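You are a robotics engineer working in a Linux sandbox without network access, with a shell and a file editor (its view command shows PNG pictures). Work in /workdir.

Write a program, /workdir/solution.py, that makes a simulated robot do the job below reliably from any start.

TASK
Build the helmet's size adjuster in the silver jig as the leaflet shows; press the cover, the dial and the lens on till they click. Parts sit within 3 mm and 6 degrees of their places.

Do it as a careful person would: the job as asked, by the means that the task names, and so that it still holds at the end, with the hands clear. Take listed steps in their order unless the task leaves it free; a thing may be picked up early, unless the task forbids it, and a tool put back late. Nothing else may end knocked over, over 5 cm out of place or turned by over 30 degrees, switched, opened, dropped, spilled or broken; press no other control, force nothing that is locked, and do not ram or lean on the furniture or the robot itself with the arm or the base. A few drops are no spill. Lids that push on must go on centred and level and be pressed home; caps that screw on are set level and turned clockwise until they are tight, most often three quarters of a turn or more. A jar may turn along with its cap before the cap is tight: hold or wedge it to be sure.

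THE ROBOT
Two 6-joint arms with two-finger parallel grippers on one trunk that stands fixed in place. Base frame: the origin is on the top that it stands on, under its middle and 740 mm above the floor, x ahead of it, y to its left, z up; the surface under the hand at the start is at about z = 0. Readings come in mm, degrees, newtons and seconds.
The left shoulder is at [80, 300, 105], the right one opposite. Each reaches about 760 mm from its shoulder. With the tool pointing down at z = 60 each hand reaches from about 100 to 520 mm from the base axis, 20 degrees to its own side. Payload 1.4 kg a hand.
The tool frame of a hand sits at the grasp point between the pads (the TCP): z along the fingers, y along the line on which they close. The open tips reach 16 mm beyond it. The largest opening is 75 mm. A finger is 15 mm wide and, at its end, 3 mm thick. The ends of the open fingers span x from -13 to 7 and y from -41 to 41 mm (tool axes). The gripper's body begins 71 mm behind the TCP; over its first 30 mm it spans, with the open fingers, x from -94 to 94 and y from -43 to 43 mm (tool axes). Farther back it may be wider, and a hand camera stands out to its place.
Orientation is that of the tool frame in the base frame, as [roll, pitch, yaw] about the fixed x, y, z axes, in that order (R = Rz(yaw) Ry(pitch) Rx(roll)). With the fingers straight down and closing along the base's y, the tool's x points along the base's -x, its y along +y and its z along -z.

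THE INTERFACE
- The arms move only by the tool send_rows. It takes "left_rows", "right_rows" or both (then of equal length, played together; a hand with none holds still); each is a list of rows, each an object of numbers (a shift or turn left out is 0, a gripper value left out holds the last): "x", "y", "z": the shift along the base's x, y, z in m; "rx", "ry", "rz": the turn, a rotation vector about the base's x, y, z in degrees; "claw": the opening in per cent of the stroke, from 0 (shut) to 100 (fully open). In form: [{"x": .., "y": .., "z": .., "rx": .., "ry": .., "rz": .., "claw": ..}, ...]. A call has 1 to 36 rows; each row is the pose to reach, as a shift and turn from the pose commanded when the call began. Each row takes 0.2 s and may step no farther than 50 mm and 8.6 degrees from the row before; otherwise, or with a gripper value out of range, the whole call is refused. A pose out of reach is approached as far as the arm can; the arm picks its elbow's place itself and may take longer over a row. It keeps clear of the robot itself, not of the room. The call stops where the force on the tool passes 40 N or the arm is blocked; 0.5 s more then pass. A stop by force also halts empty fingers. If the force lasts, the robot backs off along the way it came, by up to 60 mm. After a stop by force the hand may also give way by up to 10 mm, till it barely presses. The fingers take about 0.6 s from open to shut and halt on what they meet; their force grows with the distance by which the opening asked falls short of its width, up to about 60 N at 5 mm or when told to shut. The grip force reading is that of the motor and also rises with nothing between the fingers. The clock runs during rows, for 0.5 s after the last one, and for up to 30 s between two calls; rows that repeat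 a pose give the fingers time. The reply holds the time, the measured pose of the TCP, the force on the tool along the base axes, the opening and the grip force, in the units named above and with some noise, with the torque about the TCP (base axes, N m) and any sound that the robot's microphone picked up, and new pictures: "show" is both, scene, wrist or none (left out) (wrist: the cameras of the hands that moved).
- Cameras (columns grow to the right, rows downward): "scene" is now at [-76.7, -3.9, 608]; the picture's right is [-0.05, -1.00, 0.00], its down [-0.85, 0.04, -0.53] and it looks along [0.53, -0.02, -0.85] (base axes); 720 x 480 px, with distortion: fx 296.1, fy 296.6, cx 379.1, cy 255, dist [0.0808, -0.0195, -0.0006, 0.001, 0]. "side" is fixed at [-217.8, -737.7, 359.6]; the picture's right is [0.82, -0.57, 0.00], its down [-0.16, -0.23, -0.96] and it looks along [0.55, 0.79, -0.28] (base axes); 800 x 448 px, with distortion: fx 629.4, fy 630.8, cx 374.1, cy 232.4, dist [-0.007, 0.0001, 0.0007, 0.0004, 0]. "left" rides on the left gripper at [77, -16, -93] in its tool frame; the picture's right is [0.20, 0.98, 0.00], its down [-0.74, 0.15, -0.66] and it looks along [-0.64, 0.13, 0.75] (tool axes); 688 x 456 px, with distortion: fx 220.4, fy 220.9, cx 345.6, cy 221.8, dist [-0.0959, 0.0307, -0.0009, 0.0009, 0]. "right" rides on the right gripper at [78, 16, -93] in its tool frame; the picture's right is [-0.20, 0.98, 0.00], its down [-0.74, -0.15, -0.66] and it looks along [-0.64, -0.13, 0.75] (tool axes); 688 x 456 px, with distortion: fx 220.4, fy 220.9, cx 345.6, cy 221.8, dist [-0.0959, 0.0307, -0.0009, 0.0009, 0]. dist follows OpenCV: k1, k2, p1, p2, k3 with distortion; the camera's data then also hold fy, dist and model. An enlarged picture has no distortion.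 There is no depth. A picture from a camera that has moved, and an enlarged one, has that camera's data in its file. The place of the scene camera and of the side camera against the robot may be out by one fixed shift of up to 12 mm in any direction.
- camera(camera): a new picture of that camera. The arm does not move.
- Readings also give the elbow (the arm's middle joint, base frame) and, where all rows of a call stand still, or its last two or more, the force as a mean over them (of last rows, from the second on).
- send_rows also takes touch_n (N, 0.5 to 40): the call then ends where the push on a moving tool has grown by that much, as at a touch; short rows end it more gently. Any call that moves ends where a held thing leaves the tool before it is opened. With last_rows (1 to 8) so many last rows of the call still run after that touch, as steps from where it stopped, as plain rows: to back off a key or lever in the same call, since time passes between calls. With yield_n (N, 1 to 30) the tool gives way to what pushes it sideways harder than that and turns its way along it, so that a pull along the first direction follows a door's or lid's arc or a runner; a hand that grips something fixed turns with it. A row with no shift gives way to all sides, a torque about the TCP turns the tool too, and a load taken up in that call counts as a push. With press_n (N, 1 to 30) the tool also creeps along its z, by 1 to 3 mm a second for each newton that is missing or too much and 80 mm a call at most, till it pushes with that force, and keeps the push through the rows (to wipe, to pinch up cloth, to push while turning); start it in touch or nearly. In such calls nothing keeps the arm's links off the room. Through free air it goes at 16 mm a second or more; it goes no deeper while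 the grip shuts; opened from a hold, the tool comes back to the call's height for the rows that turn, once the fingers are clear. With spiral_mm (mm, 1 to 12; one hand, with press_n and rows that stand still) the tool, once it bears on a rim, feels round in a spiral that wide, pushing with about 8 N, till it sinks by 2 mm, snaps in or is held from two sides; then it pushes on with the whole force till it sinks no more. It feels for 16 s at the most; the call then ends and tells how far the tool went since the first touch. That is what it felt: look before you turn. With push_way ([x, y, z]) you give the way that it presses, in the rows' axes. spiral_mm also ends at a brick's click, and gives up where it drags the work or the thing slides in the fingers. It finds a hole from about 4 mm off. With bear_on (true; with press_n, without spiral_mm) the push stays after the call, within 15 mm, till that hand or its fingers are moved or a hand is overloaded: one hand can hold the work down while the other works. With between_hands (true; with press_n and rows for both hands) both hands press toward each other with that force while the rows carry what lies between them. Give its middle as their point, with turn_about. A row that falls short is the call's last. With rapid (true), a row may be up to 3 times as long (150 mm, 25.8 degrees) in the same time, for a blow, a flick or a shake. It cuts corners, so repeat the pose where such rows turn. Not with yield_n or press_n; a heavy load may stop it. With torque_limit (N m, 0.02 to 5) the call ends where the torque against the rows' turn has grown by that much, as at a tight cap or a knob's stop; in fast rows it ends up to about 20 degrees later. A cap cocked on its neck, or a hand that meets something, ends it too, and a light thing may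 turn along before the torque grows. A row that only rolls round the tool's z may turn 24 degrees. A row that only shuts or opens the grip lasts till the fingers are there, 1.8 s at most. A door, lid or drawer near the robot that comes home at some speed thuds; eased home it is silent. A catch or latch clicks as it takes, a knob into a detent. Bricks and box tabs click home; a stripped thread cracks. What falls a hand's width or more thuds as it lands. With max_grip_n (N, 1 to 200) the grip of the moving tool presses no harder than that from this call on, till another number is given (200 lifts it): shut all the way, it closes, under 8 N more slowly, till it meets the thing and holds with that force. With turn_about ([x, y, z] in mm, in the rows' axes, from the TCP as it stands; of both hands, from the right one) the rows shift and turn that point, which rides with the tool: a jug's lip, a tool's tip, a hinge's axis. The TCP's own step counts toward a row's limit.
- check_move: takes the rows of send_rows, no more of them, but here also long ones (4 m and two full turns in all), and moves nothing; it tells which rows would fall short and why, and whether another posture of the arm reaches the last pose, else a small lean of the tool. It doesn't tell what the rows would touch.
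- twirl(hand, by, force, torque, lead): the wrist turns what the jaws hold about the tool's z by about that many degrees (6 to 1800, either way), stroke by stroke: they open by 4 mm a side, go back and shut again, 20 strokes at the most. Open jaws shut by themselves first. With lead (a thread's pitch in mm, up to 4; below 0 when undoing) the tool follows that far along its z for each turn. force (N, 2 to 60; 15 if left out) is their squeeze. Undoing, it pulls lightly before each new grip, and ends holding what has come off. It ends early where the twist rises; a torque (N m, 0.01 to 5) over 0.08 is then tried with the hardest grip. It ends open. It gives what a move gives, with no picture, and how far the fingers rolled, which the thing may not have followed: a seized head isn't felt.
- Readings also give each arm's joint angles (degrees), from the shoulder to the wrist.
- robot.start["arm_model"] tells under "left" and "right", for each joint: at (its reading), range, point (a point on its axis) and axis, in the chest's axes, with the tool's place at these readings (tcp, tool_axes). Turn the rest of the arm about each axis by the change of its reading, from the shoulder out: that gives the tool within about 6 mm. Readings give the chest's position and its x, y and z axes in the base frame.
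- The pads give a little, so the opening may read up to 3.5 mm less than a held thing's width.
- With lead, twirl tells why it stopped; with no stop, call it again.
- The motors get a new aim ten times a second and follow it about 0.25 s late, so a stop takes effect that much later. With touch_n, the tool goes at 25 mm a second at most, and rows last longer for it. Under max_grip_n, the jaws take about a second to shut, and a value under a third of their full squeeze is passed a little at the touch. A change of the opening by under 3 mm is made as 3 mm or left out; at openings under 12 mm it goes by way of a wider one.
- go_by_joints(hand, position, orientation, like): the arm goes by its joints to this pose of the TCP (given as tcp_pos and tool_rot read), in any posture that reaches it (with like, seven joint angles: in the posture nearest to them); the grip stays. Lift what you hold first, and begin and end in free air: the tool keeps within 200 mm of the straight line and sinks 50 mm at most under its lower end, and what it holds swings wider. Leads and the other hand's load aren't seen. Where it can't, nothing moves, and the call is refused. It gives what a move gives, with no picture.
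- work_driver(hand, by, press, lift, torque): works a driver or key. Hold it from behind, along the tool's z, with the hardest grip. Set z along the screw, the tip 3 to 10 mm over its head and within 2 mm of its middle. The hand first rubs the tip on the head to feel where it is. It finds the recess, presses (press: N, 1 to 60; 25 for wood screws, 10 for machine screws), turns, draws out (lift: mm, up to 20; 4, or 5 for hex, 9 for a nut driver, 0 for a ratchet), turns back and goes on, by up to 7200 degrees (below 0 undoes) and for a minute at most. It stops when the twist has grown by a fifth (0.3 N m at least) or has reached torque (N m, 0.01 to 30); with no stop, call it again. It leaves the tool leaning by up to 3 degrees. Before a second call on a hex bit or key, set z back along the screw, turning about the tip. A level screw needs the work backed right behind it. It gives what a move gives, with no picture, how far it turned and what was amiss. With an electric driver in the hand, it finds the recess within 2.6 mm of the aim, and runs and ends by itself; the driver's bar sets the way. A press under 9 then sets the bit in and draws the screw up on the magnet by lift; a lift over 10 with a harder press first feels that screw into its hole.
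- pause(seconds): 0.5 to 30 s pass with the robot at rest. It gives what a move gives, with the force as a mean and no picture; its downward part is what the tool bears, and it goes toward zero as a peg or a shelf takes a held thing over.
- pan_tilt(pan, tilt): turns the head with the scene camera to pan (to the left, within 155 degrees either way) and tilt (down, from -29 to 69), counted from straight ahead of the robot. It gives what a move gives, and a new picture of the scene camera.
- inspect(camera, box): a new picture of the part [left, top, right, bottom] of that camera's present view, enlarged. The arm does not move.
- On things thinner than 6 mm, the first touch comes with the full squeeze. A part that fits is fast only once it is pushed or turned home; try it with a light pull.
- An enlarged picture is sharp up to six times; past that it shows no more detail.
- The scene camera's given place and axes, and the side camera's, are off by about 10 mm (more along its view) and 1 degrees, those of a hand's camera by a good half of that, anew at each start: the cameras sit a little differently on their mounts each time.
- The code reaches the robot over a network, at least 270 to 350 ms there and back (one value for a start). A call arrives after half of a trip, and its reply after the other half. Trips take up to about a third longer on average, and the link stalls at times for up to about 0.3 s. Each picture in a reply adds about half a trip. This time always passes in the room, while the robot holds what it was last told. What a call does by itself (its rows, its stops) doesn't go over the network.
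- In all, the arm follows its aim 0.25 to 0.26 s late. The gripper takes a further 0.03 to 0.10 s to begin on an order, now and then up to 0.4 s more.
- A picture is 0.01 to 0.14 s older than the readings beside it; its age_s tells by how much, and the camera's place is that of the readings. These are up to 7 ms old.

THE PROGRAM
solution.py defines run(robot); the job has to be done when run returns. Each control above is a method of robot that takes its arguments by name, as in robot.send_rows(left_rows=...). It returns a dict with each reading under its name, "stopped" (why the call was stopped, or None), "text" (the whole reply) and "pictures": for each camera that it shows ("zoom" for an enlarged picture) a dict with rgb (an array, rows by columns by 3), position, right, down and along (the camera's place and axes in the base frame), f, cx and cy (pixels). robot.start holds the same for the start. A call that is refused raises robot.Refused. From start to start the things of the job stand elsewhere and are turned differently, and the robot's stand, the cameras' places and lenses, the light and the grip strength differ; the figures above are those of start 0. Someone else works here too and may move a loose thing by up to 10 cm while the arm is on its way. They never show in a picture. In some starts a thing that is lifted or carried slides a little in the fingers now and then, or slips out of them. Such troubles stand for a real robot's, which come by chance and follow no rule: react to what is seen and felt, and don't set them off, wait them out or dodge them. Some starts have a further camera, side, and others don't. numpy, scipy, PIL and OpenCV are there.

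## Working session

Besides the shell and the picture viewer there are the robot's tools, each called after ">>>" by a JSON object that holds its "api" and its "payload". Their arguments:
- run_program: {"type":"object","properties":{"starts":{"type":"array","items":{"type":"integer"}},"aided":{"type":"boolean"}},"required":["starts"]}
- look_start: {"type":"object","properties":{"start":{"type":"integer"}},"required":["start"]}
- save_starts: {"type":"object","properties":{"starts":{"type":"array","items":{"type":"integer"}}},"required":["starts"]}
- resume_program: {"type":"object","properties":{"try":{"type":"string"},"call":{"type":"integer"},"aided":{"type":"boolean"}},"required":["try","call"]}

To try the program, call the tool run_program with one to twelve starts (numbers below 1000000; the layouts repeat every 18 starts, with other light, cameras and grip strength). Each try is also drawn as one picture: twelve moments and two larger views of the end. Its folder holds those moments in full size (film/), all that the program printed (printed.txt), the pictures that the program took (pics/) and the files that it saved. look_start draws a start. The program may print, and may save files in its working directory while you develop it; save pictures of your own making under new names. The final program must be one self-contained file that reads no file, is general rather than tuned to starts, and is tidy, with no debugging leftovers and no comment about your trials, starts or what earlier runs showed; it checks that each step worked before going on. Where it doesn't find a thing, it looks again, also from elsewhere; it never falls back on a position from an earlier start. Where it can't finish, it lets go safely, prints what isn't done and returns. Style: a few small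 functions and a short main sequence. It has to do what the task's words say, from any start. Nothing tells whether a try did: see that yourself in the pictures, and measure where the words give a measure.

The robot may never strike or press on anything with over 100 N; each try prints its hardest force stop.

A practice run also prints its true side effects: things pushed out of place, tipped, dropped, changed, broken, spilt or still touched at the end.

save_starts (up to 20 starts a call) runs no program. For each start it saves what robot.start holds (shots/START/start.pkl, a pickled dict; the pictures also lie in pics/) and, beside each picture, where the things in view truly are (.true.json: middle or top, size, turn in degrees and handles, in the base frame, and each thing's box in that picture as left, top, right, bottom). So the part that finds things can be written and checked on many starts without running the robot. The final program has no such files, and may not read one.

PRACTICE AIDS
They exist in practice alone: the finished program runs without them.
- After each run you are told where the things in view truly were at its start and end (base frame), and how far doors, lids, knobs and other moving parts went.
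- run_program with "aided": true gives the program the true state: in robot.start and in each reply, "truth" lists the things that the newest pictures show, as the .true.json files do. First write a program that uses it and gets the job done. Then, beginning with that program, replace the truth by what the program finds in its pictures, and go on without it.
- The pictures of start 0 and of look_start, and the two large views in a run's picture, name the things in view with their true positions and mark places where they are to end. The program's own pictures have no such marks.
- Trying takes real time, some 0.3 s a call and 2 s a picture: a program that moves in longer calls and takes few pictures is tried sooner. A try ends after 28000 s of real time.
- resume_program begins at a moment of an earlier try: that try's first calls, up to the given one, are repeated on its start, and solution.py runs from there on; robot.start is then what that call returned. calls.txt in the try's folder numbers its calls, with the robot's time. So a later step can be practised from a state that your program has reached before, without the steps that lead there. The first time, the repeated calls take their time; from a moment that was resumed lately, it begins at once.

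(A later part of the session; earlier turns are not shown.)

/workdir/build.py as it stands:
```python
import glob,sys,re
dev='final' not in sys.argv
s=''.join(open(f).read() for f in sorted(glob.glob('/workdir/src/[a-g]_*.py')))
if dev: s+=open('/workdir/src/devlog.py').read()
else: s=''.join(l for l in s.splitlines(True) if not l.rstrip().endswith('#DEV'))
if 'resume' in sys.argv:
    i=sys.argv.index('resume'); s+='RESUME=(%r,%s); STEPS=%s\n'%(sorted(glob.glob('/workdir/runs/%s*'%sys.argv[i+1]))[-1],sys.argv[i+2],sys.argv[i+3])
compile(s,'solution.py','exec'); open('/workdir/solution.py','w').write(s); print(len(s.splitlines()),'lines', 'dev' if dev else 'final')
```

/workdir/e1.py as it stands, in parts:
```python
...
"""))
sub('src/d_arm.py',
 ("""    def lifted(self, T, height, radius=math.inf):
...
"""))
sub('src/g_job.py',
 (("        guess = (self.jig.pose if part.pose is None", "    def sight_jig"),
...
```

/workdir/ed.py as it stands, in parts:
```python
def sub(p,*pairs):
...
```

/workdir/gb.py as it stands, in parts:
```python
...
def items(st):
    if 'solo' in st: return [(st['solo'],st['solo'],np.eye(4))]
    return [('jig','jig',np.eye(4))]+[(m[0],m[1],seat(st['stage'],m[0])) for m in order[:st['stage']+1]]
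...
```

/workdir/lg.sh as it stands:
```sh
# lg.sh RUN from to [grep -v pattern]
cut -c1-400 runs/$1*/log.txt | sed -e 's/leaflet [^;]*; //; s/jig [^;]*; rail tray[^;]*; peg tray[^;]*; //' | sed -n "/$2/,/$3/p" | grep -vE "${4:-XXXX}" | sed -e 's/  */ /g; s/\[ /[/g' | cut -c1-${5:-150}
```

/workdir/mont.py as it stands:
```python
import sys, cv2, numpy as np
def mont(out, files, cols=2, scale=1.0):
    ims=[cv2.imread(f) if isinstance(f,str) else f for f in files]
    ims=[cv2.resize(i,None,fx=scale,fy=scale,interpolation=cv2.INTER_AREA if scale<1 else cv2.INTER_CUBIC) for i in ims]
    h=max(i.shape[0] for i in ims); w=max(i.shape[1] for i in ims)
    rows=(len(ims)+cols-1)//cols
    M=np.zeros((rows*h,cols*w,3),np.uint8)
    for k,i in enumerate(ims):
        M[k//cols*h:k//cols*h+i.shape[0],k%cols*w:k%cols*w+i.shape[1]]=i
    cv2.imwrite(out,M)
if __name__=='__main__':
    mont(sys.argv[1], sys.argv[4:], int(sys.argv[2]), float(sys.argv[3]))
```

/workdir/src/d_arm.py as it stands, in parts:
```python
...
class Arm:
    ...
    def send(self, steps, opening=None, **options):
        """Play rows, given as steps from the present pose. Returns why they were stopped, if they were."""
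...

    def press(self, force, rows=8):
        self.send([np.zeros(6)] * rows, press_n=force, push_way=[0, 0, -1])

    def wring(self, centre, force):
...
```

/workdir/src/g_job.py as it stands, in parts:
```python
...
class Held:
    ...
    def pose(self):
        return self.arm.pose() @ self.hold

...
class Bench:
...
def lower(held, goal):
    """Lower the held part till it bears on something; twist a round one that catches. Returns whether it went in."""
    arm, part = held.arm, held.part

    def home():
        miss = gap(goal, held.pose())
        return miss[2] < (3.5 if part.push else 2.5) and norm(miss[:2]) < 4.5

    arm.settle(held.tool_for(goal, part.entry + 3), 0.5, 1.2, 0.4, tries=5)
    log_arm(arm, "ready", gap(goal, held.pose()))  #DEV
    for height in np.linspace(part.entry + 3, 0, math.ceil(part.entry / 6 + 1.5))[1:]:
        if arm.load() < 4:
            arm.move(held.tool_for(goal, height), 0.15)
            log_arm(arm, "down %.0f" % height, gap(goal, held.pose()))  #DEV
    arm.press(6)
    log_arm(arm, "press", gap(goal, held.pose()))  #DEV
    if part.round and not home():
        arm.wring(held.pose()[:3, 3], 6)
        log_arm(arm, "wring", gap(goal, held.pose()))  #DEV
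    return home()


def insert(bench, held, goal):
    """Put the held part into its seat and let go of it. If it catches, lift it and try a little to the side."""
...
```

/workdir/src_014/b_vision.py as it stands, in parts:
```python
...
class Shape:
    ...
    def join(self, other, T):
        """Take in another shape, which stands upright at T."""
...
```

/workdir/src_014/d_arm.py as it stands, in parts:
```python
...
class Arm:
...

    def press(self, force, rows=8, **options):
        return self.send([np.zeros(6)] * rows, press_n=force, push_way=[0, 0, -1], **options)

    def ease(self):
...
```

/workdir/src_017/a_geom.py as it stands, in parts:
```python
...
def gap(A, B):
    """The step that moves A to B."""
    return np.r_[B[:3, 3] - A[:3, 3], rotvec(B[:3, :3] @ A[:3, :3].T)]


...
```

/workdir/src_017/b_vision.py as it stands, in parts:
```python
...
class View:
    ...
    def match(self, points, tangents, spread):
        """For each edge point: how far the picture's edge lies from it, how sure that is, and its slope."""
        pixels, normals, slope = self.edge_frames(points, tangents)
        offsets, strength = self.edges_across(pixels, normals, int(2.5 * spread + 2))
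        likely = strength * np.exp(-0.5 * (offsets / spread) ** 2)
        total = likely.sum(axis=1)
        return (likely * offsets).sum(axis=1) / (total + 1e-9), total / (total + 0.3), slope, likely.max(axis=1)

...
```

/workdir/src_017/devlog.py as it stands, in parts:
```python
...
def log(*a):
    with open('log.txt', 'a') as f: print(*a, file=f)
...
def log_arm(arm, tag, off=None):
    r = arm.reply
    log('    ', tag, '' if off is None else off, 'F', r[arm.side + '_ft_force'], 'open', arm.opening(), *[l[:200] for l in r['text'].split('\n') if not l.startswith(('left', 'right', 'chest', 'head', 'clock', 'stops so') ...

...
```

```bash
cd /workdir && bash lg.sh 018_start71 "== pinion" "== ratchet" "^     (open|shut|eased|push)|jig 0" 130 | awk 'NR<52 || NR>128'; cat ov.py
```

```text
== pinion t=307
 snapshot call 169
 plan pinion right cost 4 tilt 0 lean 0 room 12.9 [14.9 273.5 87.2 0.0 -0.2 0.1]
 go room 35 [-0.4 1.5 4.4 0.1 -0.7 0.3] F [-1.1, 0.3, 1.2] open 23.0
 #46 pinion rough 0.72 [-1.6 1.3 1.8 0.3 1.6 2.6] at [280.2 -240.6 0.7] tilt 2
 #47 pinion fine 0.72 [-0.0 0.2 -0.3 0.0 0.2 -0.3] at [280.2 -240.4 0.4] tilt 2
 grasp [0.2 0.2 -0.7 -0.2 -0.5 0.1] F [1.6, -0.5, 1.7] open 23.0
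 #48 pinion held 0.75 [0.1 0.1 0.1 -0.2 -0.5 1.6] at [278.3 -240.7 24.9] tilt 2
 seating 3 None
 go room 46 [-0.1 1.3 4.2 0.4 0.0 -0.4] F [1.5, 3.2, 1.2] open 10.5
 #50 pinion held 0.73 [-0.0 -0.1 0.0 -0.2 0.2 0.1] at [338.9 -39.4 52.0] tilt 0
 #51 housing seated 0.65 [-0.4 -0.0 -0.1 0.0 0.1 0.3] at [339.4 -40.1 11.9] tilt 0
 probe [0.0 0.0 0.0]
 #53 pinion held 0.73 [-0.0 -0.0 -0.0 0.0 0.1 0.1] at [339.1 -39.2 42.5] tilt 0
 #54 housing seated 0.63 [-0.0 -0.0 -0.0 0.0 0.0 0.0] at [339.4 -40.1 12.0] tilt 0
 ready [0.0 0.1 26.3 0.3 0.3 -0.1] F [-1.0, 0.8, 0.6] open 10.5
 down 21 [-0.0 -0.3 21.3 0.3 0.2 -0.1] F [-0.7, 0.0, -0.3] open 10.5
 down 16 [0.5 -0.4 16.2 -0.1 -0.1 0.3] F [-0.3, 0.2, 0.2] open 10.5
 down 11 [0.3 -0.1 11.0 -0.1 -0.2 0.3] F [0.3, 0.5, -0.1] open 10.5
 down 5 [-0.0 -0.1 5.7 -0.1 -0.0 -0.1] F [-0.5, -0.1, -0.4] open 10.5
 down 0 [0.3 0.1 0.5 0.1 -0.2 -0.2] F [-0.4, 0.3, 1.6] open 10.5
 press [0.3 0.2 0.3 0.1 -0.2 -0.2] F [2.3, 1.8, 6.0] open 10.5
 #56 pinion seated 0.65 [0.7 -0.3 0.6 -0.2 0.1 -0.5] at [340.1 -40.4 15.1] tilt 0
== cover t=349
 snapshot call 198
 plan cover left cost 20 tilt 8 lean 8 room 6.0 [13.3 179.3 85.5 -4.8 -6.4 -51.4]
 go room 23 [-0.0 -0.7 2.8 -0.4 0.5 0.3] F [-1.0, -2.6, 0.7] open 22.2
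 go room 22 [0.1 1.0 4.4 0.2 -0.7 0.2] F [-1.0, -0.3, 0.6] open 49.9
 #57 cover rough 0.91 [-1.1 5.8 -2.1 0.7 0.5 -1.5] at [218.5 357.9 -2.5] tilt 1
 #58 cover fine 0.92 [-0.1 0.5 -0.2 0.2 -0.2 0.2] at [218.4 358.3 -2.7] tilt 1
 grasp [-0.3 0.1 -0.3 -0.2 0.0 -0.2] F [-0.5, 0.4, 0.6] open 49.9
 #59 cover held 0.88 [0.9 -0.7 0.7 -0.2 -0.2 -0.2] at [218.1 358.0 23.1] tilt 1
 seating 13 None
 go room 26 [1.5 1.1 4.0 -0.2 -0.2 -0.0] F [-3.2, 4.5, -1.9] open 38.2
 #61 cover held 0.87 [-0.1 0.1 0.0 0.0 -0.1 -0.1] at [340.5 -39.0 48.3] tilt 1
 #62 pinion seated 0.00 [-0.0 0.2 0.2 0.0 0.0 -12.0] at [339.8 -40.1 14.7] tilt 0
 probe [0.0 0.0 0.0]
 #64 cover held 0.87 [0.0 0.0 0.0 0.0 0.0 0.1] at [340.2 -40.5 34.2] tilt 0
 #65 pinion seated 0.00 [-0.0 0.2 0.2 0.0 0.0 -12.0] at [339.8 -40.1 14.7] tilt 0
 ready [0.3 -0.2 18.3 0.1 -0.3 0.3] F [-0.5, 1.9, -0.9] open 38.2
 down 12 [0.1 -0.9 14.4 -0.1 -0.4 0.3] F [1.6, -1.0, 1.9] open 38.2
 down 6 [0.8 -0.4 13.8 -0.3 -0.5 0.0] F [-1.3, 0.3, 2.2] open 38.2
 down 0 [1.0 -0.6 12.8 -0.4 -0.7 -0.1] F [-0.3, -0.7, 7.9] open 38.2
 press [1.0 -0.7 12.8 -0.4 -0.7 -0.1] F [0.2, 0.7, 8.4] open 38.2
 probe [0.0 0.0 0.0]
 #67 cover held 0.86 [-0.0 0.0 0.0 0.0 0.0 -0.0] at [339.2 -40.0 34.8] tilt 1
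 #68 pinion seated 0.00 [-0.0 0.2 0.2 0.0 0.0 -12.0] at [339.8 -40.1 14.7] tilt 0
 ready [-0.2 -0.0 17.6 0.6 0.4 -0.3] F [-2.2, 1.7, 0.2] open 38.2
 down 12 [1.4 -1.2 13.8 -0.2 -0.1 -0.2] F [1.7, -1.7, 4.2] open 38.2
 press [1.4 -1.1 13.7 -0.7 -0.5 -0.2] F [3.4, -4.0, 6.6] open 38.2
 probe [1.2 0.0 0.0]
 probe [1.9 -1.1 0.0]
 #103 cover held 0.87 [0.0 -0.0 -0.0 -0.0 0.0 0.0] at [339.6 -40.9 33.9] tilt 0
 #104 pinion seated 0.00 [-0.0 0.2 0.2 0.0 0.0 -12.0] at [339.8 -40.1 14.7] tilt 0
 ready [0.5 -0.7 18.9 0.1 -0.2 -0.2] F [0.2, 0.5, 0.3] open 38.2
 down 12 [-1.3 1.5 9.5 0.4 0.1 -0.2] F [-0.5, -0.5, 0.6] open 38.2
 down 6 [0.2 -0.2 8.0 -0.3 0.3 0.1] F [-0.1, -0.3, 0.5] open 38.2
 down 0 [-1.1 -0.7 4.3 -0.3 0.3 -0.0] F [1.3, -2.2, 2.6] open 38.2
 press [-2.2 0.4 0.0 -0.3 0.3 -0.0] F [2.1, -1.3, 5.9] open 38.2
 #106 cover seated 0.90 [0.6 -0.2 -0.2 -0.0 0.0 0.1] at [340.5 -40.5 16.9] tilt 0
 ! call 415 send_rows None ['heard: snap']
== ratchet ring t=659
import sys,glob
from mont import mont
# ov.py run cols scale idx...   -> v/a.png
run=sorted(glob.glob('runs/%s*'%sys.argv[1]))[-1]
fs=[f for i in sys.argv[4:] for f in sorted(glob.glob('%s/ov/%03d*.jpg'%(run,int(i))))]
mont('v/a.png',fs,int(sys.argv[2]),float(sys.argv[3]))
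```

```bash
cd /workdir && python ov.py 018_start71 2 1 56 64 65 103 && cp v/a.png v/b.png; bash lg.sh 018_start55 "== cover" "== ratchet" "^     (open|shut|eased|push)|jig 0" 130 | awk 'NR<30 || NR>118'
```

```text
== cover t=335
 snapshot call 185
 plan cover left cost 66 tilt 24 lean 24 room 5.6 [-2.6 500.5 84.7 -20.0 -13.1 -30.4]
 go room 30 [0.3 -0.2 1.2 -0.3 0.3 0.0] F [-1.4, -2.8, 1.2] open 22.3
 go room 32 [-0.3 -1.1 5.5 -0.0 0.0 0.3] F [-0.4, -0.2, -0.1] open 49.9
 #53 cover rough 0.93 [5.5 -1.3 -0.4 1.1 -1.2 -0.2] at [591.3 255.5 -1.0] tilt 1
 #54 cover fine 0.82 [-0.7 -1.4 -0.2 -0.2 -0.1 -0.0] at [590.6 254.2 -1.3] tilt 1
 grasp [-0.9 0.1 -0.9 0.1 -0.1 -0.2] F [1.9, 0.6, -0.5] open 49.9
 #55 cover held 0.76 [-0.1 -0.5 1.1 -0.1 -0.1 -0.1] at [586.0 253.4 24.6] tilt 1
 seating inf None
 spot [220.0 0.0 0.0] 120 0
 go room 23 [0.8 0.8 7.4 -0.4 -0.3 0.2] F [-0.4, 0.1, 1.0] open 38.0
 touch [0.7 -0.1 1.9 -0.4 -0.4 0.2] F [0.1, -0.5, 3.3] open 38.0
 snapshot call 208
 plan cover right cost 6 tilt 0 lean 0 room 6.5 [67.7 365.3 80.8 0.0 -0.0 52.5]
 go room 23 [0.0 -0.8 1.7 0.7 0.5 0.3] F [0.5, -1.2, -1.0] open 49.9
 go room 38 [-0.1 2.5 3.9 0.1 -0.0 -0.4] F [-0.8, 0.4, 0.3] open 49.2
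 #56 cover rough 0.99 [-1.6 5.7 1.0 0.1 -0.1 0.1] at [219.1 5.6 1.0] tilt 0
 #57 cover fine 0.95 [-1.2 0.8 0.2 -0.1 -0.1 0.1] at [217.9 6.4 1.2] tilt 0
 grasp [-0.1 -0.2 -0.5 -0.4 0.1 0.1] F [-0.6, -0.2, -0.2] open 49.2
 #58 cover held 0.93 [0.1 -0.6 0.3 -0.1 0.0 -0.1] at [218.5 5.4 27.5] tilt 1
 seating 4 None
 go room 26 [0.2 1.0 6.3 0.5 -0.8 0.3] F [0.4, 0.2, 1.3] open 38.0
 #60 cover held 0.87 [-0.0 0.2 -3.7 2.0 0.3 0.3] at [339.1 11.0 41.4] tilt 3
 #61 pinion seated 0.00 [-0.0 -0.1 0.3 0.0 0.0 -12.0] at [340.7 10.3 14.8] tilt 0
 #63 cover held 0.86 [-0.0 0.0 0.0 0.0 0.1 0.0] at [342.1 11.5 47.4] tilt 1
 #64 pinion seated 0.00 [-0.0 -0.1 0.3 0.0 0.0 -12.0] at [340.7 10.3 14.8] tilt 0
 probe [0.0 0.0 0.0]
 #66 cover held 0.88 [0.0 0.0 -0.0 0.0 -0.1 -0.0] at [341.0 10.2 34.0] tilt 1
 down 6 [1.2 1.0 13.6 0.8 -0.6 0.1] F [1.7, 2.4, 4.2] open 38.0
 press [1.1 1.2 13.1 0.9 -0.8 0.1] F [0.8, 1.8, 5.8] open 38.0
 probe [1.9 -1.1 0.0]
 #105 cover held 0.89 [0.0 0.0 -0.0 0.0 -0.1 0.0] at [340.9 10.7 33.1] tilt 1
 #106 pinion seated 0.00 [-0.0 -0.1 0.3 0.0 0.0 -12.0] at [340.7 10.3 14.8] tilt 0
 ready [0.4 -0.1 17.0 0.5 -0.6 -0.1] F [-2.0, -1.8, -0.8] open 38.0
 down 12 [-0.5 -0.4 12.1 0.1 0.0 -0.1] F [-1.6, -1.8, -0.9] open 38.0
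 down 6 [0.4 -0.3 7.2 -0.1 0.2 -0.2] F [-2.5, -3.0, -0.6] open 38.0
 down 0 [-0.3 1.2 0.4 0.2 0.0 0.1] F [1.3, 1.3, 1.8] open 38.0
 press [0.2 0.8 -0.4 0.5 -0.2 0.1] F [1.3, 2.7, 7.5] open 38.0
 #108 cover seated 0.88 [1.1 -0.8 -0.6 0.0 0.0 0.1] at [341.8 9.6 16.5] tilt 0
 ! call 432 send_rows None ['heard: snap']
== ratchet ring t=700
```

View /workdir/v/b.png

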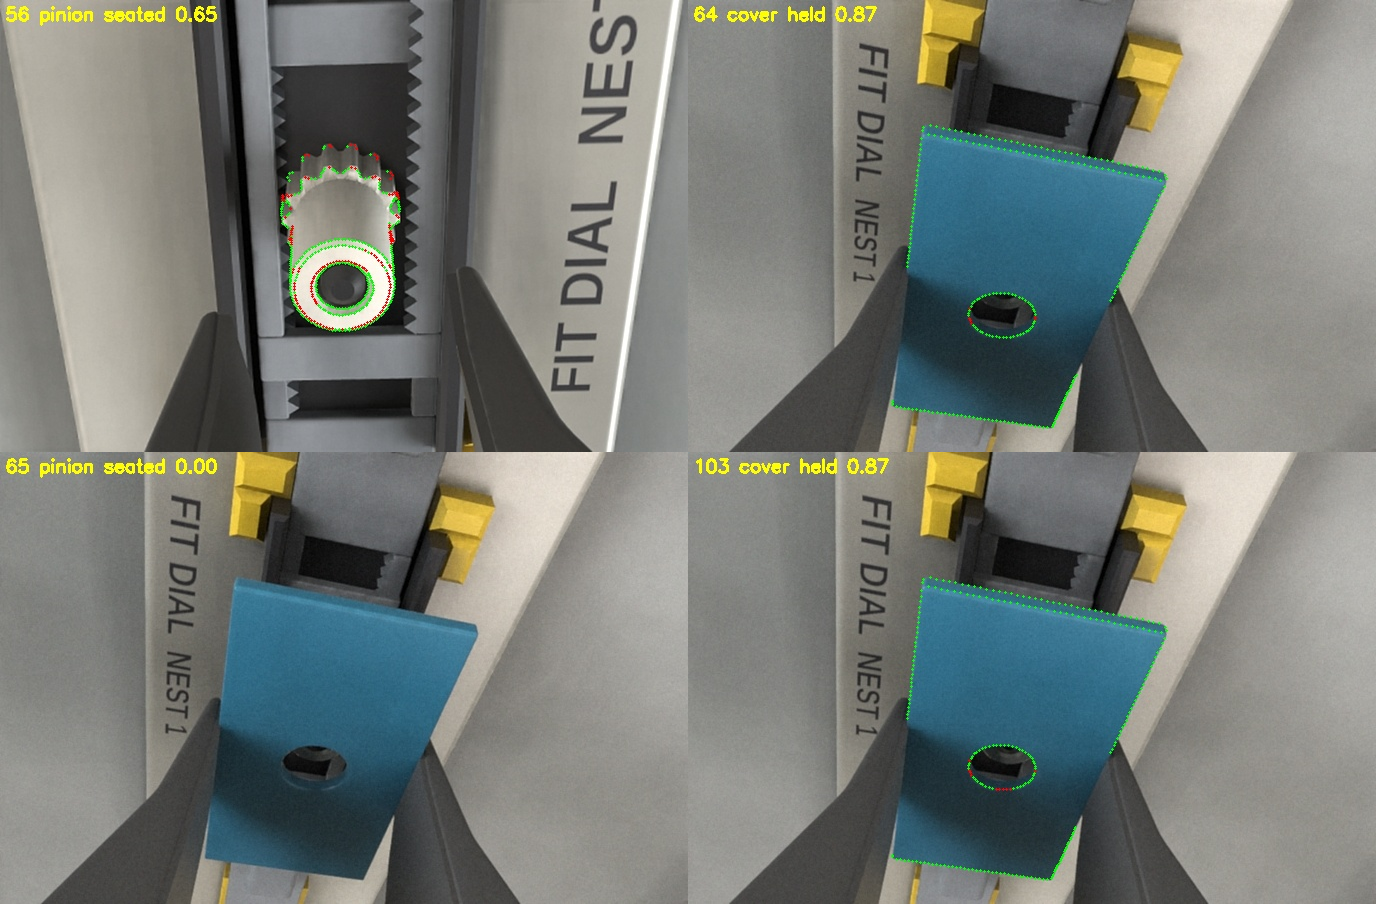

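```bash
cd /workdir && python - <<'EOF'
from ed import sub
sub('src/d_arm.py',
 ("""    def press(self, force, rows=8):
        self.send([np.zeros(6)] * rows, press_n=force, push_way=[0, 0, -1])
""","""    def press(self, force, rows=8, **options):
        self.send([np.zeros(6)] * rows, press_n=force, push_way=[0, 0, -1], **options)
"""))
sub('src/g_job.py',
 ("""        log_arm(arm, "wring", gap(goal, held.pose()))  #DEV
""","""        log_arm(arm, "wring", gap(goal, held.pose()))  #DEV
    if not home():
        arm.press(8, spiral_mm=4)
        log_arm(arm, "spiral", gap(goal, held.pose()))  #DEV
"""))
EOF
python build.py resume 018_start71 198 1
```

```text
1689 lines dev
```

>>> {"api": "resume_program", "payload": {"try": "018_start71", "call": 198}}

```text
start 71: the program ran to its end; ended at 432 s after 50 calls; force stops 0; side effects: none; picture: runs/019_start71/film.png
truly, at the start (base frame, mm): adjuster housing middle [166.0, 64.0, 13.0], turned -175.0 degrees; toothed band middle [226.0, -47.0, 7.0], turned -144.0 degrees; toothed band middle [201.0, 325.0, 15.0], turned -64.0 degrees; pinion middle [351.0, 21.0, 24.0], turned -30.0 degrees; ratchet ring middle [408.0, -275.0, 14.0], turned -83.0 degrees; brass spacer middle [405.0, -380.0, 17.0], turned -90.0 degrees; lamp board middle [330.0, -276.0, 5.0], turned 148.0 degrees; adjuster cover middle [219.0, 352.0, 5.0], turned -39.0 degrees; ribbed dial middle [419.0, 92.0, 10.0], turned -37.0 degrees; lamp lens middle [152.0, -153.0, 6.0], turned -154.0 degrees; leaflet middle [590.0, -61.0, 133.0], turned -84.0 degrees
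truly, at the end (base frame, mm): adjuster housing middle [340.0, -40.0, 25.0], turned -90.0 degrees; toothed band middle [340.0, 11.0, 22.0], turned -89.0 degrees; toothed band middle [340.0, -91.0, 25.0], turned 90.0 degrees; pinion middle [341.0, -40.0, 27.0], turned 125.0 degrees; ratchet ring middle [408.0, -275.0, 14.0], turned -83.0 degrees; brass spacer middle [405.0, -380.0, 17.0], turned -90.0 degrees; lamp board middle [330.0, -276.0, 5.0], turned 148.0 degrees; adjuster cover middle [340.0, -40.0, 21.0], turned -90.0 degrees; ribbed dial middle [419.0, 92.0, 10.0], turned -37.0 degrees; lamp lens middle [152.0, -153.0, 6.0], turned -154.0 degrees; leaflet middle [590.0, -61.0, 133.0], turned -84.0 degrees
```

```bash
cd /workdir && cat runs/019_start71/log.txt | sed -e 's/  */ /g; s/\[ /[/g' | cut -c1-400 | tail -32; python build.py resume 018_start55 208 1
```

```text
== cover
 snapshot call 199
 plan cover left cost 20 tilt 8 lean 8 room 6.0 [13.3 179.3 85.5 -4.8 -6.4 -51.4]
 go room 23 [-0.3 -0.3 2.8 -0.4 0.4 0.2] F [-0.3, -1.0, 0.4] open 22.2
 go room 22 [-0.1 1.0 4.3 0.3 -0.4 0.4] F [0.9, 1.0, 0.9] open 49.9
 #1 cover rough 0.91 [-1.0 5.6 -2.2 0.9 0.3 -1.5] at [218.6 357.7 -2.6] tilt 1
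 #2 cover fine 0.92 [0.1 0.2 0.1 -0.1 -0.0 0.2] at [218.7 357.9 -2.5] tilt 1
 grasp [-0.2 -0.2 -0.5 -0.2 -0.1 -0.1] F [-0.7, -0.2, -0.1] open 49.9
 shut F [-0.2, -0.4, 0.8] open 38.2
 #3 cover held 0.88 [-0.1 -0.3 0.1 -0.1 0.0 -0.2] at [219.6 357.8 23.9] tilt 1
 seating 13 None
 go room 26 [0.5 -0.3 4.3 -0.4 -0.2 0.1] F [-0.6, 1.3, -1.3] open 38.2
 #4 jig 0.66 [0.2 -1.1 0.5 0.1 0.0 -0.1] at [340.2 -40.9 0.5] tilt 0
 #5 cover held 0.89 [-0.1 0.1 -0.0 0.0 -0.1 -0.1] at [340.2 -38.7 47.8] tilt 1
 #6 pinion seated 0.00 [-0.0 0.2 0.2 0.0 0.0 -12.0] at [339.8 -40.1 14.7] tilt 0
 probe [0.0 0.0 0.0]
 #7 jig 0.69 [-0.5 -0.2 -0.0 -0.1 0.1 -0.1] at [339.4 -40.0 -0.0] tilt 0
 #8 cover held 0.89 [0.0 0.0 0.1 0.0 0.0 0.0] at [340.0 -39.2 33.6] tilt 0
 #9 pinion seated 0.00 [-0.0 0.2 0.2 0.0 0.0 -12.0] at [339.8 -40.1 14.7] tilt 0
 ready [0.4 -0.2 16.7 -0.3 -0.3 0.3] F [0.0, -1.5, 0.6] open 38.2
 down 12 [-0.5 0.8 13.1 0.1 -0.0 0.1] F [0.7, -0.8, 0.7] open 38.2
 down 6 [-0.2 -0.4 7.4 0.0 -0.1 0.1] F [-1.0, 1.2, -0.3] open 38.2
 down 0 [0.4 -0.1 1.0 -0.1 -0.1 0.2] F [4.4, -5.1, 3.2] open 38.2
 press [0.3 -0.8 -0.1 -0.3 -0.3 0.1] F [1.6, -1.7, 6.7] open 38.2
 open F [-0.8, 0.7, 0.8] open 49.1
 #10 jig 0.69 [1.6 1.4 0.4 -0.0 0.1 0.4] at [341.5 -38.4 0.4] tilt 0
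 #11 cover seated 0.90 [0.1 -0.1 -0.2 -0.0 -0.0 -0.1] at [340.0 -40.4 16.9] tilt 0
 push 5 [0.1 -0.5 1.6 -0.3 -0.4 -0.4] F [0.7, -0.9, 5.2] open 21.1
 push 14 [0.7 -0.2 0.8 -0.8 -1.2 -0.3] F [-0.8, -0.4, 9.8] open 21.4
 ! call 241 send_rows None ['heard: snap']
 push 24 [-0.2 -0.2 -1.7 -1.2 -2.6 -0.4] F [-2.4, -0.6, 19.5] open 21.4 heard: snap
 eased [0.2 0.1 0.5 -0.3 -1.7 -0.4] F [-2.8, 1.8, 3.6] open 21.4
1689 lines dev
```

>>> {"api": "resume_program", "payload": {"try": "018_start55", "call": 208}}

```text
start 55: the program ran to its end; ended at 505 s after 70 calls; force stops 0; side effects: none; picture: runs/020_start55/film.png
truly, at the start (base frame, mm): adjuster housing middle [462.0, 68.0, 13.0], turned -89.0 degrees; toothed band middle [268.0, 406.0, 7.0], turned 136.0 degrees; toothed band middle [215.0, 250.0, 7.0], turned 146.0 degrees; pinion middle [276.0, -56.0, 12.0], turned 160.0 degrees; ratchet ring middle [402.0, -233.0, 10.0], turned -91.0 degrees; brass spacer middle [405.0, -330.0, 17.0], turned -90.0 degrees; lamp board middle [142.0, -152.0, 5.0], turned -148.0 degrees; adjuster cover middle [585.0, 257.0, 5.0], turned 144.0 degrees; ribbed dial middle [460.0, -166.0, 10.0], turned -58.0 degrees; lamp lens middle [475.0, -234.0, 6.0], turned -58.0 degrees; leaflet middle [625.0, -61.0, 133.0], turned -86.0 degrees
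truly, at the end (base frame, mm): adjuster housing middle [340.0, 10.0, 25.0], turned -90.0 degrees; toothed band middle [340.0, -40.0, 25.0], turned 90.0 degrees; toothed band middle [341.0, 61.0, 22.0], turned -90.0 degrees; pinion middle [340.0, 9.0, 27.0], turned -123.0 degrees; ratchet ring middle [402.0, -233.0, 10.0], turned -91.0 degrees; lamp board middle [142.0, -152.0, 5.0], turned -148.0 degrees; adjuster cover middle [340.0, 10.0, 21.0], turned 90.0 degrees; ribbed dial middle [460.0, -166.0, 10.0], turned -58.0 degrees; lamp lens middle [475.0, -234.0, 6.0], turned -58.0 degrees; leaflet middle [625.0, -61.0, 133.0], turned -86.0 degrees
```

```bash
cd /workdir && cat runs/020_start55/log.txt | sed -e 's/  */ /g; s/\[ /[/g' | cut -c1-400 | grep -v "jig 0\|pinion seated" | tail -42
```

```text
== cover
 snapshot call 209
 plan cover right cost 6 tilt 0 lean 0 room 6.5 [67.7 365.3 80.8 0.0 -0.0 52.5]
 go room 23 [-0.6 0.1 1.8 0.8 0.6 0.1] F [-0.6, 2.7, 2.0] open 49.9
 go room 38 [-0.1 2.5 3.1 -0.0 -0.1 -0.3] F [0.0, -0.3, 1.1] open 49.2
 #1 cover rough 0.98 [-1.9 5.8 0.7 0.0 -0.2 0.2] at [218.8 5.8 0.7] tilt 0
 #2 cover fine 0.95 [-0.8 0.7 0.5 -0.1 -0.0 0.1] at [218.0 6.5 1.2] tilt 0
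 grasp [-0.8 -0.0 0.3 -0.1 0.2 -0.0] F [0.1, 0.6, 0.5] open 49.2
 shut F [0.7, 1.5, 1.2] open 38.2
 #3 cover held 0.93 [-0.5 -0.5 1.1 -0.0 0.1 -0.0] at [216.6 4.7 24.0] tilt 0
 seating 4 None
 go room 27 [-1.0 0.3 1.5 -0.1 -0.1 0.1] F [4.5, 5.5, 1.1] open 38.0
 #5 cover held 0.86 [-0.1 0.2 -3.6 2.0 0.3 0.0] at [339.0 11.4 43.7] tilt 3
 #8 cover held 0.88 [-0.0 0.0 0.0 -0.0 0.0 0.0] at [342.1 10.1 46.8] tilt 1
 probe [0.0 0.0 0.0]
 #11 cover held 0.86 [-0.0 -0.0 0.1 0.0 0.0 -0.0] at [341.7 11.1 35.0] tilt 1
 ready [0.1 -0.1 17.7 0.3 0.3 -0.4] F [-0.3, -0.1, -0.5] open 38.0
 down 12 [0.7 0.1 15.5 0.1 0.1 -0.2] F [0.0, 0.1, 0.4] open 38.0
 down 6 [0.9 0.5 13.5 0.2 -0.9 0.1] F [1.3, 1.0, 5.0] open 38.0
 press [1.1 0.5 13.2 0.3 -1.1 -0.0] F [2.2, 2.7, 7.6] open 38.0
 spiral [2.8 0.7 11.4 0.2 -2.6 0.4] F [-4.2, -3.2, 9.1] open 38.0 the right tool went since the first touch: [0.4, 0.6, -0.3]
 probe [0.0 0.0 0.0]
 #14 cover held 0.86 [-0.0 -0.0 -0.0 0.1 0.1 -0.0] at [340.7 11.7 35.4] tilt 0
 ready [-0.1 -0.3 16.9 -0.3 0.7 -0.1] F [-0.8, -1.0, -0.5] open 37.7
 down 12 [-0.6 0.2 10.0 -0.3 0.6 -0.0] F [0.9, 1.1, 0.5] open 37.7
 down 6 [0.1 0.8 6.7 0.0 0.0 -0.0] F [1.2, 0.8, -0.2] open 37.7
 down 0 [0.5 0.6 3.0 0.2 -0.1 -0.0] F [2.2, 3.4, 3.7] open 37.7
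 press [0.3 0.8 2.7 1.0 -0.7 -0.0] F [1.2, 2.2, 4.5] open 38.0
 open F [-1.2, -0.1, 0.5] open 49.9
 #17 cover seated 0.88 [0.2 -0.8 -0.6 0.0 0.0 0.1] at [340.9 9.6 16.5] tilt 0
 push 5 [0.1 0.1 1.8 -0.1 -0.1 -0.3] F [0.3, 1.7, 5.6] open 20.9
 push 14 [0.4 -0.1 0.8 0.6 -0.7 -0.3] F [1.0, 1.4, 10.5] open 20.9
 ! call 271 send_rows None ['heard: snap']
 push 24 [-0.0 0.3 -1.7 1.4 -1.6 -0.2] F [0.6, 0.9, 19.7] open 20.9 heard: snap
 eased [1.0 0.5 0.4 0.6 -1.1 -0.2] F [-3.1, -3.0, 1.8] open 20.9
```

```bash
cd /workdir && grep -n -B3 -A3 spiral runs/020_start55/trace.txt | sed -e 's/  */ /g; s/\[ /[/g' | cut -c1-260; grep -n -B2 -A2 -i spiral runs/020_start55/calls.txt | cut -c1-200; tail -5 runs/020_start55/calls.txt | cut -c1-200
```

```text
18-236 r 3 ask [-0.3 0.2 -6.1 -0.3 -0.4 0.3] went [0.4 0.3 -2.2 -0.2 -0.3 0.1] at [334.5 20.5 56.6] F [0.0, 0.1, 0.4] M [-0.02, 0.0, -0.02] J [53.2, 43.2, 0.0, 60.6, 75.1, 91.0, -34.0] op 38.0 
19-237 r 3 ask [-0.7 -0.1 -9.7 -0.1 -0.1 0.2] went [-0.2 0.4 -2.0 0.2 -1.0 0.3] at [334.3 20.9 54.6] F [1.3, 1.0, 5.0] M [0.02, 0.03, 0.0] J [53.5, 42.4, 0.0, 62.5, 73.3, 91.7, -34.0] op 38.0 
20-238 r 8 ask [0.0 0.0 0.0 0.0 0.0 0.0] went [0.2 -0.1 -0.3 0.1 -0.1 -0.1] at [334.5 20.8 54.3] F [2.2, 2.7, 7.6] M [0.04, 0.08, 0.0] J [53.5, 42.3, 0.0, 62.8, 73.0, 91.8, -34.0] op 38.0 {'press_n': 6, 'push_way': [0, 0, -1]}
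21:239 r 8 ask [0.0 0.0 0.0 0.0 0.0 0.0] went [1.1 0.3 -1.8 -0.1 -1.5 0.4] at [335.6 21.1 52.5] F [-4.2, -3.2, 9.1] M [0.05, 0.01, -0.04] J [53.9, 41.4, 0.0, 64.7, 71.1, 93.0, -34.0] op 38.0 {'press_n': 8, 'push_way': [0, 0, -1], 'spiral_mm': 4}
22-240 r 3 ask [0.0 0.0 6.4 0.0 0.0 0.0] went [-0.2 -0.4 0.7 0.0 0.0 0.0] at [335.4 20.7 53.2] F [-1.5, -1.4, 6.0] M [-0.02, 0.0, -0.02] J [53.9, 41.3, 0.0, 64.7, 71.2, 93.0, -34.0] op 38.0 
23-241 r 3 ask [0.0 0.0 4.2 0.0 0.0 0.0] went [0.0 -0.1 0.4 -0.1 0.2 0.0] at [335.4 20.6 53.6] F [-2.1, -2.8, 3.9] M [-0.04, -0.01, -0.01] J [53.8, 41.6, 0.0, 64.1, 71.8, 92.9, -34.1] op 38.0 
24-242 r 3 ask [0.0 0.0 2.7 0.0 0.0 0.0] went [0.1 0.0 0.3 -0.2 0.3 0.0] at [335.5 20.6 53.9] F [-0.4, -1.5, 3.4] M [-0.07, 0.0, -0.02] J [53.8, 42.0, 0.0, 63.4, 72.4, 92.8, -34.1] op 38.0 
274 499.0 s send_rows
275 500.4 s send_rows
276 501.8 s send_rows
277 503.2 s send_rows
278 504.6 s send_rows
```

```bash
cd /workdir && cat > t29.py <<'EOF'
# first-contact statistics per part: position at the last step before/at contact and outcome
import re,glob,sys,numpy as np
from collections import defaultdict
res=defaultdict(list)
for run in sorted(sum([glob.glob('runs/%s*'%a) for a in sys.argv[1:]],[])):
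    part=None; cur=None
    for l in open(run+'/log.txt'):
        if l.startswith('=='): part=re.sub(r' t=.*','',l[3:].strip()); n=0
        m=re.match(r'\s+probe \[(.*)\]',l)
        if m: cur=dict(run=run[5:],off=np.array(m[1].split(),float),steps=[],n=n); n+=1; res[part].append(cur)
        m=re.match(r'\s+(ready|down \d+|press|wring|spiral|scrub) \[(.*?)\] F \[(.*?)\]',l)
        if m and cur: cur['steps'].append((m[1],np.array(m[2].split(),float),eval(m[3])[2]))
for part,rs in res.items():
    ok=[r for r in rs if r['steps'] and r['steps'][-1][1][2]<3.5]
    okp=[r for r in rs if [s for s in r['steps'] if s[0]=='press' and s[1][2]<3.5]]
    first=[r for r in rs if r['n']==0]
    print('%-13s inserts %d probes %d  straight in %d  first-probe straight %d  wring ok %d/%d  max n %d'%(part,len(first),len(rs),len(okp),sum(r['n']==0 for r in okp),
        sum(1 for r in ok if r['steps'][-1][0]=='wring'),sum(1 for r in rs if r['steps'] and r['steps'][-1][0]=='wring'),max(r['n'] for r in rs)+1))
for r in res['cover']:
    s=r['steps']
    if len(s)>1: print(r['run'],r['n'],'IN ' if s[-1][1][2]<3.5 else '   ',' '.join('(%4.1f %4.1f %4.1f)'%tuple(x[1][:3]+r['off']) for x in s[:3]),'end (%4.1f %4.1f %4.1f)'%tuple(s[-1][1][:3]+r['off']))
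EOF
python t29.py 014 017 018
```

```text
housing       inserts 34 probes 35  straight in 34  first-probe straight 33  wring ok 0/0  max n 2
left band     inserts 34 probes 35  straight in 34  first-probe straight 33  wring ok 0/0  max n 2
right band    inserts 33 probes 47  straight in 34  first-probe straight 30  wring ok 0/0  max n 9
pinion        inserts 29 probes 56  straight in 24  first-probe straight 20  wring ok 5/6  max n 24
cover         inserts 29 probes 83  straight in 29  first-probe straight 11  wring ok 0/0  max n 14
ratchet ring  inserts 29 probes 34  straight in 23  first-probe straight 20  wring ok 6/9  max n 2
spacer        inserts 29 probes 35  straight in 25  first-probe straight 21  wring ok 4/4  max n 3
dial          inserts 29 probes 45  straight in 29  first-probe straight 27  wring ok 0/0  max n 16
lamp board    inserts 28 probes 33  straight in 30  first-probe straight 26  wring ok 4/4  max n 3
lens          inserts 28 probes 28  straight in 26  first-probe straight 26  wring ok 2/2  max n 1
014_start37 0     ( 0.3 -0.4 17.9) (-0.7  0.9 14.2) (-0.2 -0.3 13.3) end ( 0.7  0.0 12.8)
014_start37 1 IN  ( 0.0  0.0 18.1) ( 0.7 -0.4 14.6) ( 0.1 -0.1  5.7) end ( 0.8 -0.9  0.4)
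014_start41 0 IN  (-0.1 -0.1 16.8) (-1.2  0.9  9.9) ( 0.6 -0.3  7.8) end (-0.2  0.0 -0.1)
014_start42 0 IN  ( 0.0 -0.2 18.5) (-0.3 -0.4 13.1) ( 0.3  0.8  5.3) end ( 0.2  0.5  0.7)
014_start43 0 IN  (-0.2 -0.4 17.1) (-0.7 -0.3 14.5) ( 0.7 -0.9  4.8) end ( 1.2  0.1  0.3)
014_start44 0 IN  (-0.1  1.0 17.6) ( 0.0  0.2 15.0) (-1.2 -0.6  4.5) end ( 0.6  0.3 -0.5)
014_start45 0     (-0.5 -0.4 16.3) (-0.1 -0.4 14.3) (-0.2  0.3 14.0) end ( 0.7 -0.2 13.3)
014_start45 1     ( 0.7  0.6 18.4) (-0.6 -0.3 14.4) (-0.1  0.0 13.6) end ( 0.1  0.0 13.4)
014_start45 2 IN  ( 0.9  0.1 17.5) ( 1.7  0.2 13.3) ( 0.8  1.0  6.8) end ( 1.0  0.0 -0.6)
014_start46 0 IN  ( 0.0  0.0 17.0) ( 0.9  0.4 14.2) (-0.7 -0.4  4.2) end ( 0.3  1.2  0.1)
014_start49 0     ( 0.0 -0.4 16.6) (-0.1 -0.3 13.8) ( 0.0  0.0 13.3) end ( 0.0  0.5 13.1)
014_start49 1 IN  (-0.5 -0.7 17.4) ( 0.2  1.5 15.3) (-1.1 -0.6  4.9) end (-0.1  0.7  0.2)
014_start51 0     ( 0.8 -0.5 19.9) (-0.3  0.1 14.6) ( 0.5 -0.3 13.0) end ( 0.8 -0.3 12.7)
014_start51 1 IN  (-0.3  0.0 17.8) ( 0.1 -0.8 12.9) (-0.3  0.3  5.2) end ( 0.2 -0.6 -0.6)
014_start56 0     ( 0.3  0.1 17.8) ( 0.2 -0.6 14.7) ( 0.2 -0.1 13.7) end (-0.3 -1.0 13.6)
014_start56 1     ( 0.3 -0.2 17.3) (-0.3  0.3 14.3) ( 0.0  0.4 13.7) end ( 0.2  0.3 13.5)
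014_start56 2     ( 1.4 -0.1 17.9) ( 1.4 -0.5 13.7) ( 1.6  0.2 13.1) end ( 1.7  0.3 12.8)
014_start56 3 IN  (-0.4  0.7 17.7) (-0.1  0.6 14.9) (-0.7  1.1  6.6) end ( 0.9  0.0 -0.7)
017_start37 0     (-0.1  0.0 16.2) (-0.1 -0.4 13.8) ( 1.1 -0.4 13.0) end ( 0.6  0.1 12.3)
017_start37 1 IN  ( 0.4  1.0 18.3) (-1.2 -0.1 11.0) (-1.6  2.1  6.3) end (-0.1  0.3  0.2)
017_start48 0 IN  (-0.1  0.5 16.7) ( 0.3  0.2 12.1) (-0.3  0.6  5.2) end ( 0.5 -1.1  0.5)
017_start50 0     ( 0.3  0.0 16.8) ( 0.7  0.6 14.9) ( 0.5  1.3 14.2) end ( 1.5  0.3 13.9)
017_start50 1 IN  (-0.2  0.0 16.8) (-0.1 -0.4 14.7) ( 0.0  0.9 13.9) end (-1.0  0.4  1.0)
017_start52 0     (-0.1  0.4 16.5) ( 1.5 -1.2 14.5) ( 1.5 -1.3 13.8) end ( 1.3 -1.5 13.7)
017_start52 1     (-0.9  0.8 17.3) ( 0.2  1.1 14.6) ( 0.4  0.2 13.6) end ( 0.5  0.1 13.3)
017_start52 2     ( 0.9  0.0 17.9) ( 0.2  0.7 14.2) ( 0.6  0.3 13.5) end ( 0.7  0.3 13.2)
017_start52 3     (-1.3  2.0 16.1) ( 0.0  1.2 14.6) (-0.3  0.7 14.1) end (-0.3  0.7 14.0)
017_start52 4     (-0.7 -0.9 16.7) (-0.3 -1.2 14.6) (-0.1 -1.2 13.7) end (-0.1 -1.3 13.5)
017_start52 5     ( 1.0  0.1 19.4) (-0.2  2.0 14.0) (-0.4  1.2 13.5) end (-0.3  1.1 13.4)
017_start52 6     (-1.6 -0.9 18.2) (-1.8  1.4 14.5) (-1.8  0.5 13.5) end (-2.1  0.5 13.7)
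017_start52 7 IN  ( 0.5 -1.3 17.3) (-0.2 -0.7 13.7) ( 0.2 -1.2  6.3) end ( 1.5 -2.1  0.6)
017_start53 0     (-0.5 -0.1 17.4) (-0.4 -1.1 14.7) ( 0.9 -0.3 14.3) end ( 1.2 -0.3 14.1)
017_start53 1     ( 0.2 -0.1 17.0) (-0.5  0.5 14.1) ( 0.2 -0.3 13.7) end ( 0.2 -0.7 13.4)
017_start53 2 IN  ( 0.8 -0.1 16.9) ( 1.1 -0.5 15.1) ( 0.9  0.0  3.4) end ( 1.2 -0.7  0.6)
017_start54 0     (-0.4 -0.6 17.0) (-0.1  0.7 15.0) ( 0.1  0.4 14.5) end ( 0.9  0.1 13.9)
017_start54 1 IN  ( 0.2 -0.3 18.1) (-0.1  0.3 14.4) (-0.2 -0.4  6.2) end ( 0.5  1.1  1.0)
017_start56 0     ( 0.2  0.2 17.3) ( 0.0 -0.6 14.4) ( 0.4 -0.6 13.7) end ( 0.5 -0.4 13.7)
017_start56 1 IN  ( 0.4 -0.1 17.5) ( 0.6 -0.4 13.8) (-1.7  0.2  4.9) end ( 0.3 -0.8  0.4)
017_start57 0 IN  ( 0.1 -0.1 18.0) ( 0.2 -0.5 13.6) ( 0.3  0.0  6.2) end ( 0.5 -0.1  0.5)
017_start58 0 IN  (-0.3  0.3 16.5) (-0.6 -1.1 12.2) (-0.8 -0.4  5.7) end ( 0.0 -1.0  0.3)
017_start62 0     (-0.1 -0.1 17.3) ( 0.2  0.7 14.6) ( 0.2  0.3 13.8) end ( 0.2  0.3 13.8)
017_start62 1     (-0.2 -0.3 18.6) ( 0.7  1.0 14.9) ( 0.4  0.1 14.1) end ( 0.5  0.0 14.1)
017_start62 2 IN  ( 1.2  0.4 17.7) ( 0.4 -0.4 12.1) ( 1.0  0.1  7.7) end ( 0.9  0.4  0.6)
017_start65 0     (-0.8 -0.7 16.3) (-1.0 -0.6 14.6) (-0.7 -0.5 13.8) end (-0.8 -0.4 13.7)
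017_start65 1 IN  (-0.3 -0.4 17.3) ( 0.4  0.9 14.6) (-0.4 -0.1  4.9) end ( 0.4  0.1 -0.1)
018_start55 0     ( 0.2 -0.3 18.1) ( 1.2 -0.5 14.4) ( 1.3 -0.2 13.6) end ( 1.3 -0.3 13.6)
018_start55 1     (-0.5 -0.2 17.3) ( 1.4  0.5 14.5) ( 0.5  0.7 13.3) end ( 0.9  0.2 12.7)
018_start55 2     ( 1.2  0.0 17.5) ( 1.1  0.8 13.8) ( 1.2  0.4 13.1) end ( 1.1  0.5 13.3)
018_start55 3     (-0.8  0.8 18.1) (-0.9  1.5 14.1) (-0.8  1.0 13.5) end (-0.7  0.8 13.5)
018_start55 4     (-1.0 -0.6 17.8) (-0.1 -0.2 14.5) ( 0.9 -0.6 13.8) end ( 0.8 -0.2 13.3)
018_start55 5     ( 0.1  0.4 16.1) ( 0.6  1.7 14.0) ( 0.8  0.9 13.5) end ( 0.9  1.0 13.0)
018_start55 6     (-0.7  0.3 17.6) (-2.2 -1.0 14.5) (-0.9  0.1 13.3) end (-0.2 -0.2 11.8)
018_start55 7     ( 1.2 -0.4 18.8) ( 0.2 -1.2 13.9) ( 0.6 -0.9 13.3) end ( 1.1 -0.7 12.7)
018_start55 8     ( 2.1  1.5 17.1) ( 2.8  1.4 14.2) ( 2.2  1.3 13.4) end ( 2.0  1.5 13.1)
018_start55 9     (-3.1  0.4 15.9) (-2.2  0.8 14.6) (-0.4  0.5 14.0) end (-1.2  1.0 13.4)
018_start55 10     (-0.1 -2.6 17.4) (-0.1 -2.2 14.0) (-0.2 -1.0 13.7) end ( 0.9 -1.0 12.5)
018_start55 11     (-0.5  1.9 17.3) ( 1.3  3.0 14.7) ( 0.8  2.9 13.9) end ( 0.7  2.9 13.6)
018_start55 12     (-1.2 -1.3 18.4) (-1.0 -0.6 14.4) (-0.7 -0.1 13.6) end (-0.8  0.1 13.1)
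018_start55 13 IN  ( 2.3 -1.2 17.0) ( 1.4 -1.5 12.1) ( 2.3 -1.4  7.2) end ( 2.1 -0.3 -0.4)
018_start60 0     ( 0.4  0.1 17.1) ( 0.4  0.3 14.6) ( 0.6  0.2 14.2) end ( 0.6  0.2 14.2)
018_start60 1 IN  ( 0.4  0.2 17.3) (-0.6  0.0 16.1) (-0.7  0.3  5.2) end ( 0.8 -1.0 -0.5)
018_start61 0 IN  (-0.2 -0.3 16.6) (-0.3  0.9 11.2) ( 1.0  0.2  6.0) end ( 0.7 -0.9  0.2)
018_start63 0 IN  ( 1.0  1.0 17.5) (-0.1  0.2 14.8) (-1.0 -0.2 13.2) end (-1.0  0.1  0.6)
018_start64 0 IN  (-0.4  0.1 17.4) (-0.1 -1.3 11.5) ( 0.2 -0.3  8.0) end (-0.4  0.4  0.8)
018_start67 0     ( 0.2  0.2 17.6) (-0.3  1.0 14.8) ( 0.9 -0.2 13.8) end ( 0.4 -0.4 13.6)
018_start67 1     ( 0.2  0.7 18.1) (-0.1 -0.1 14.4) ( 0.6  0.0 13.1) end ( 0.6 -0.1 13.0)
018_start67 2 IN  ( 1.6  0.0 18.0) ( 0.4 -0.5 12.2) ( 0.3  0.7  5.3) end ( 0.3  0.0  0.2)
018_start68 0     (-0.4 -0.2 16.8) (-0.1  1.8 15.2) ( 0.6  1.1 14.4) end ( 0.9  0.9 14.1)
018_start68 1 IN  ( 0.3 -0.3 18.1) ( 0.5 -0.5 11.7) ( 0.1 -0.1  5.8) end (-0.4  0.3  0.7)
018_start71 0     ( 0.3 -0.2 18.3) ( 0.1 -0.9 14.4) ( 0.8 -0.4 13.8) end ( 1.0 -0.7 12.8)
018_start71 1     (-0.2  0.0 17.6) ( 1.4 -1.2 13.8) ( 1.4 -1.1 13.7) end ( 1.4 -1.1 13.7)
018_start71 2     ( 2.6  0.7 17.4) ( 2.1  0.1 14.1) ( 1.7 -0.1 13.5) end ( 1.6 -0.3 13.1)
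018_start71 3     (-1.1  1.0 16.7) (-0.3  0.5 14.5) ( 0.1  0.3 13.6) end (-0.1  0.3 13.3)
018_start71 4     (-1.1 -0.9 18.1) (-0.8 -1.7 14.2) (-0.1 -1.4 13.7) end ( 0.1 -1.6 13.4)
018_start71 5     ( 0.2  1.2 16.9) ( 1.1  0.6 14.2) ( 1.3  0.2 13.7) end ( 1.4  0.2 13.5)
018_start71 6     (-1.3  0.3 17.5) (-1.2 -0.4 14.3) (-0.7 -0.4 13.9) end (-0.4 -0.6 13.5)
018_start71 7     ( 0.5 -0.6 17.1) ( 0.9 -1.7 14.4) ( 1.3 -1.8 13.5) end ( 1.3 -1.8 13.3)
018_start71 8     ( 2.1  0.8 18.3) ( 1.3  1.8 14.0) ( 1.7  1.3 13.4) end ( 1.8  1.2 13.3)
018_start71 9     (-2.3  0.9 16.7) (-2.7  0.4 14.5) (-2.3  0.4 14.0) end (-1.8  0.5 13.8)
018_start71 10     ( 0.1 -2.5 17.5) (-0.3 -1.9 14.4) (-0.2 -2.1 13.8) end (-0.3 -2.1 13.7)
018_start71 11     ( 0.1  2.1 18.7) ( 0.0  2.3 14.5) ( 0.1  2.2 13.9) end ( 0.1  1.7 12.9)
018_start71 12     (-1.7 -0.7 17.5) (-1.9 -1.1 14.4) (-1.9 -1.3 13.1) end (-0.8 -0.8 13.5)
018_start71 13 IN  ( 2.4 -1.8 18.9) ( 0.6  0.4  9.5) ( 2.1 -1.3  8.0) end (-0.3 -0.7  0.0)
```

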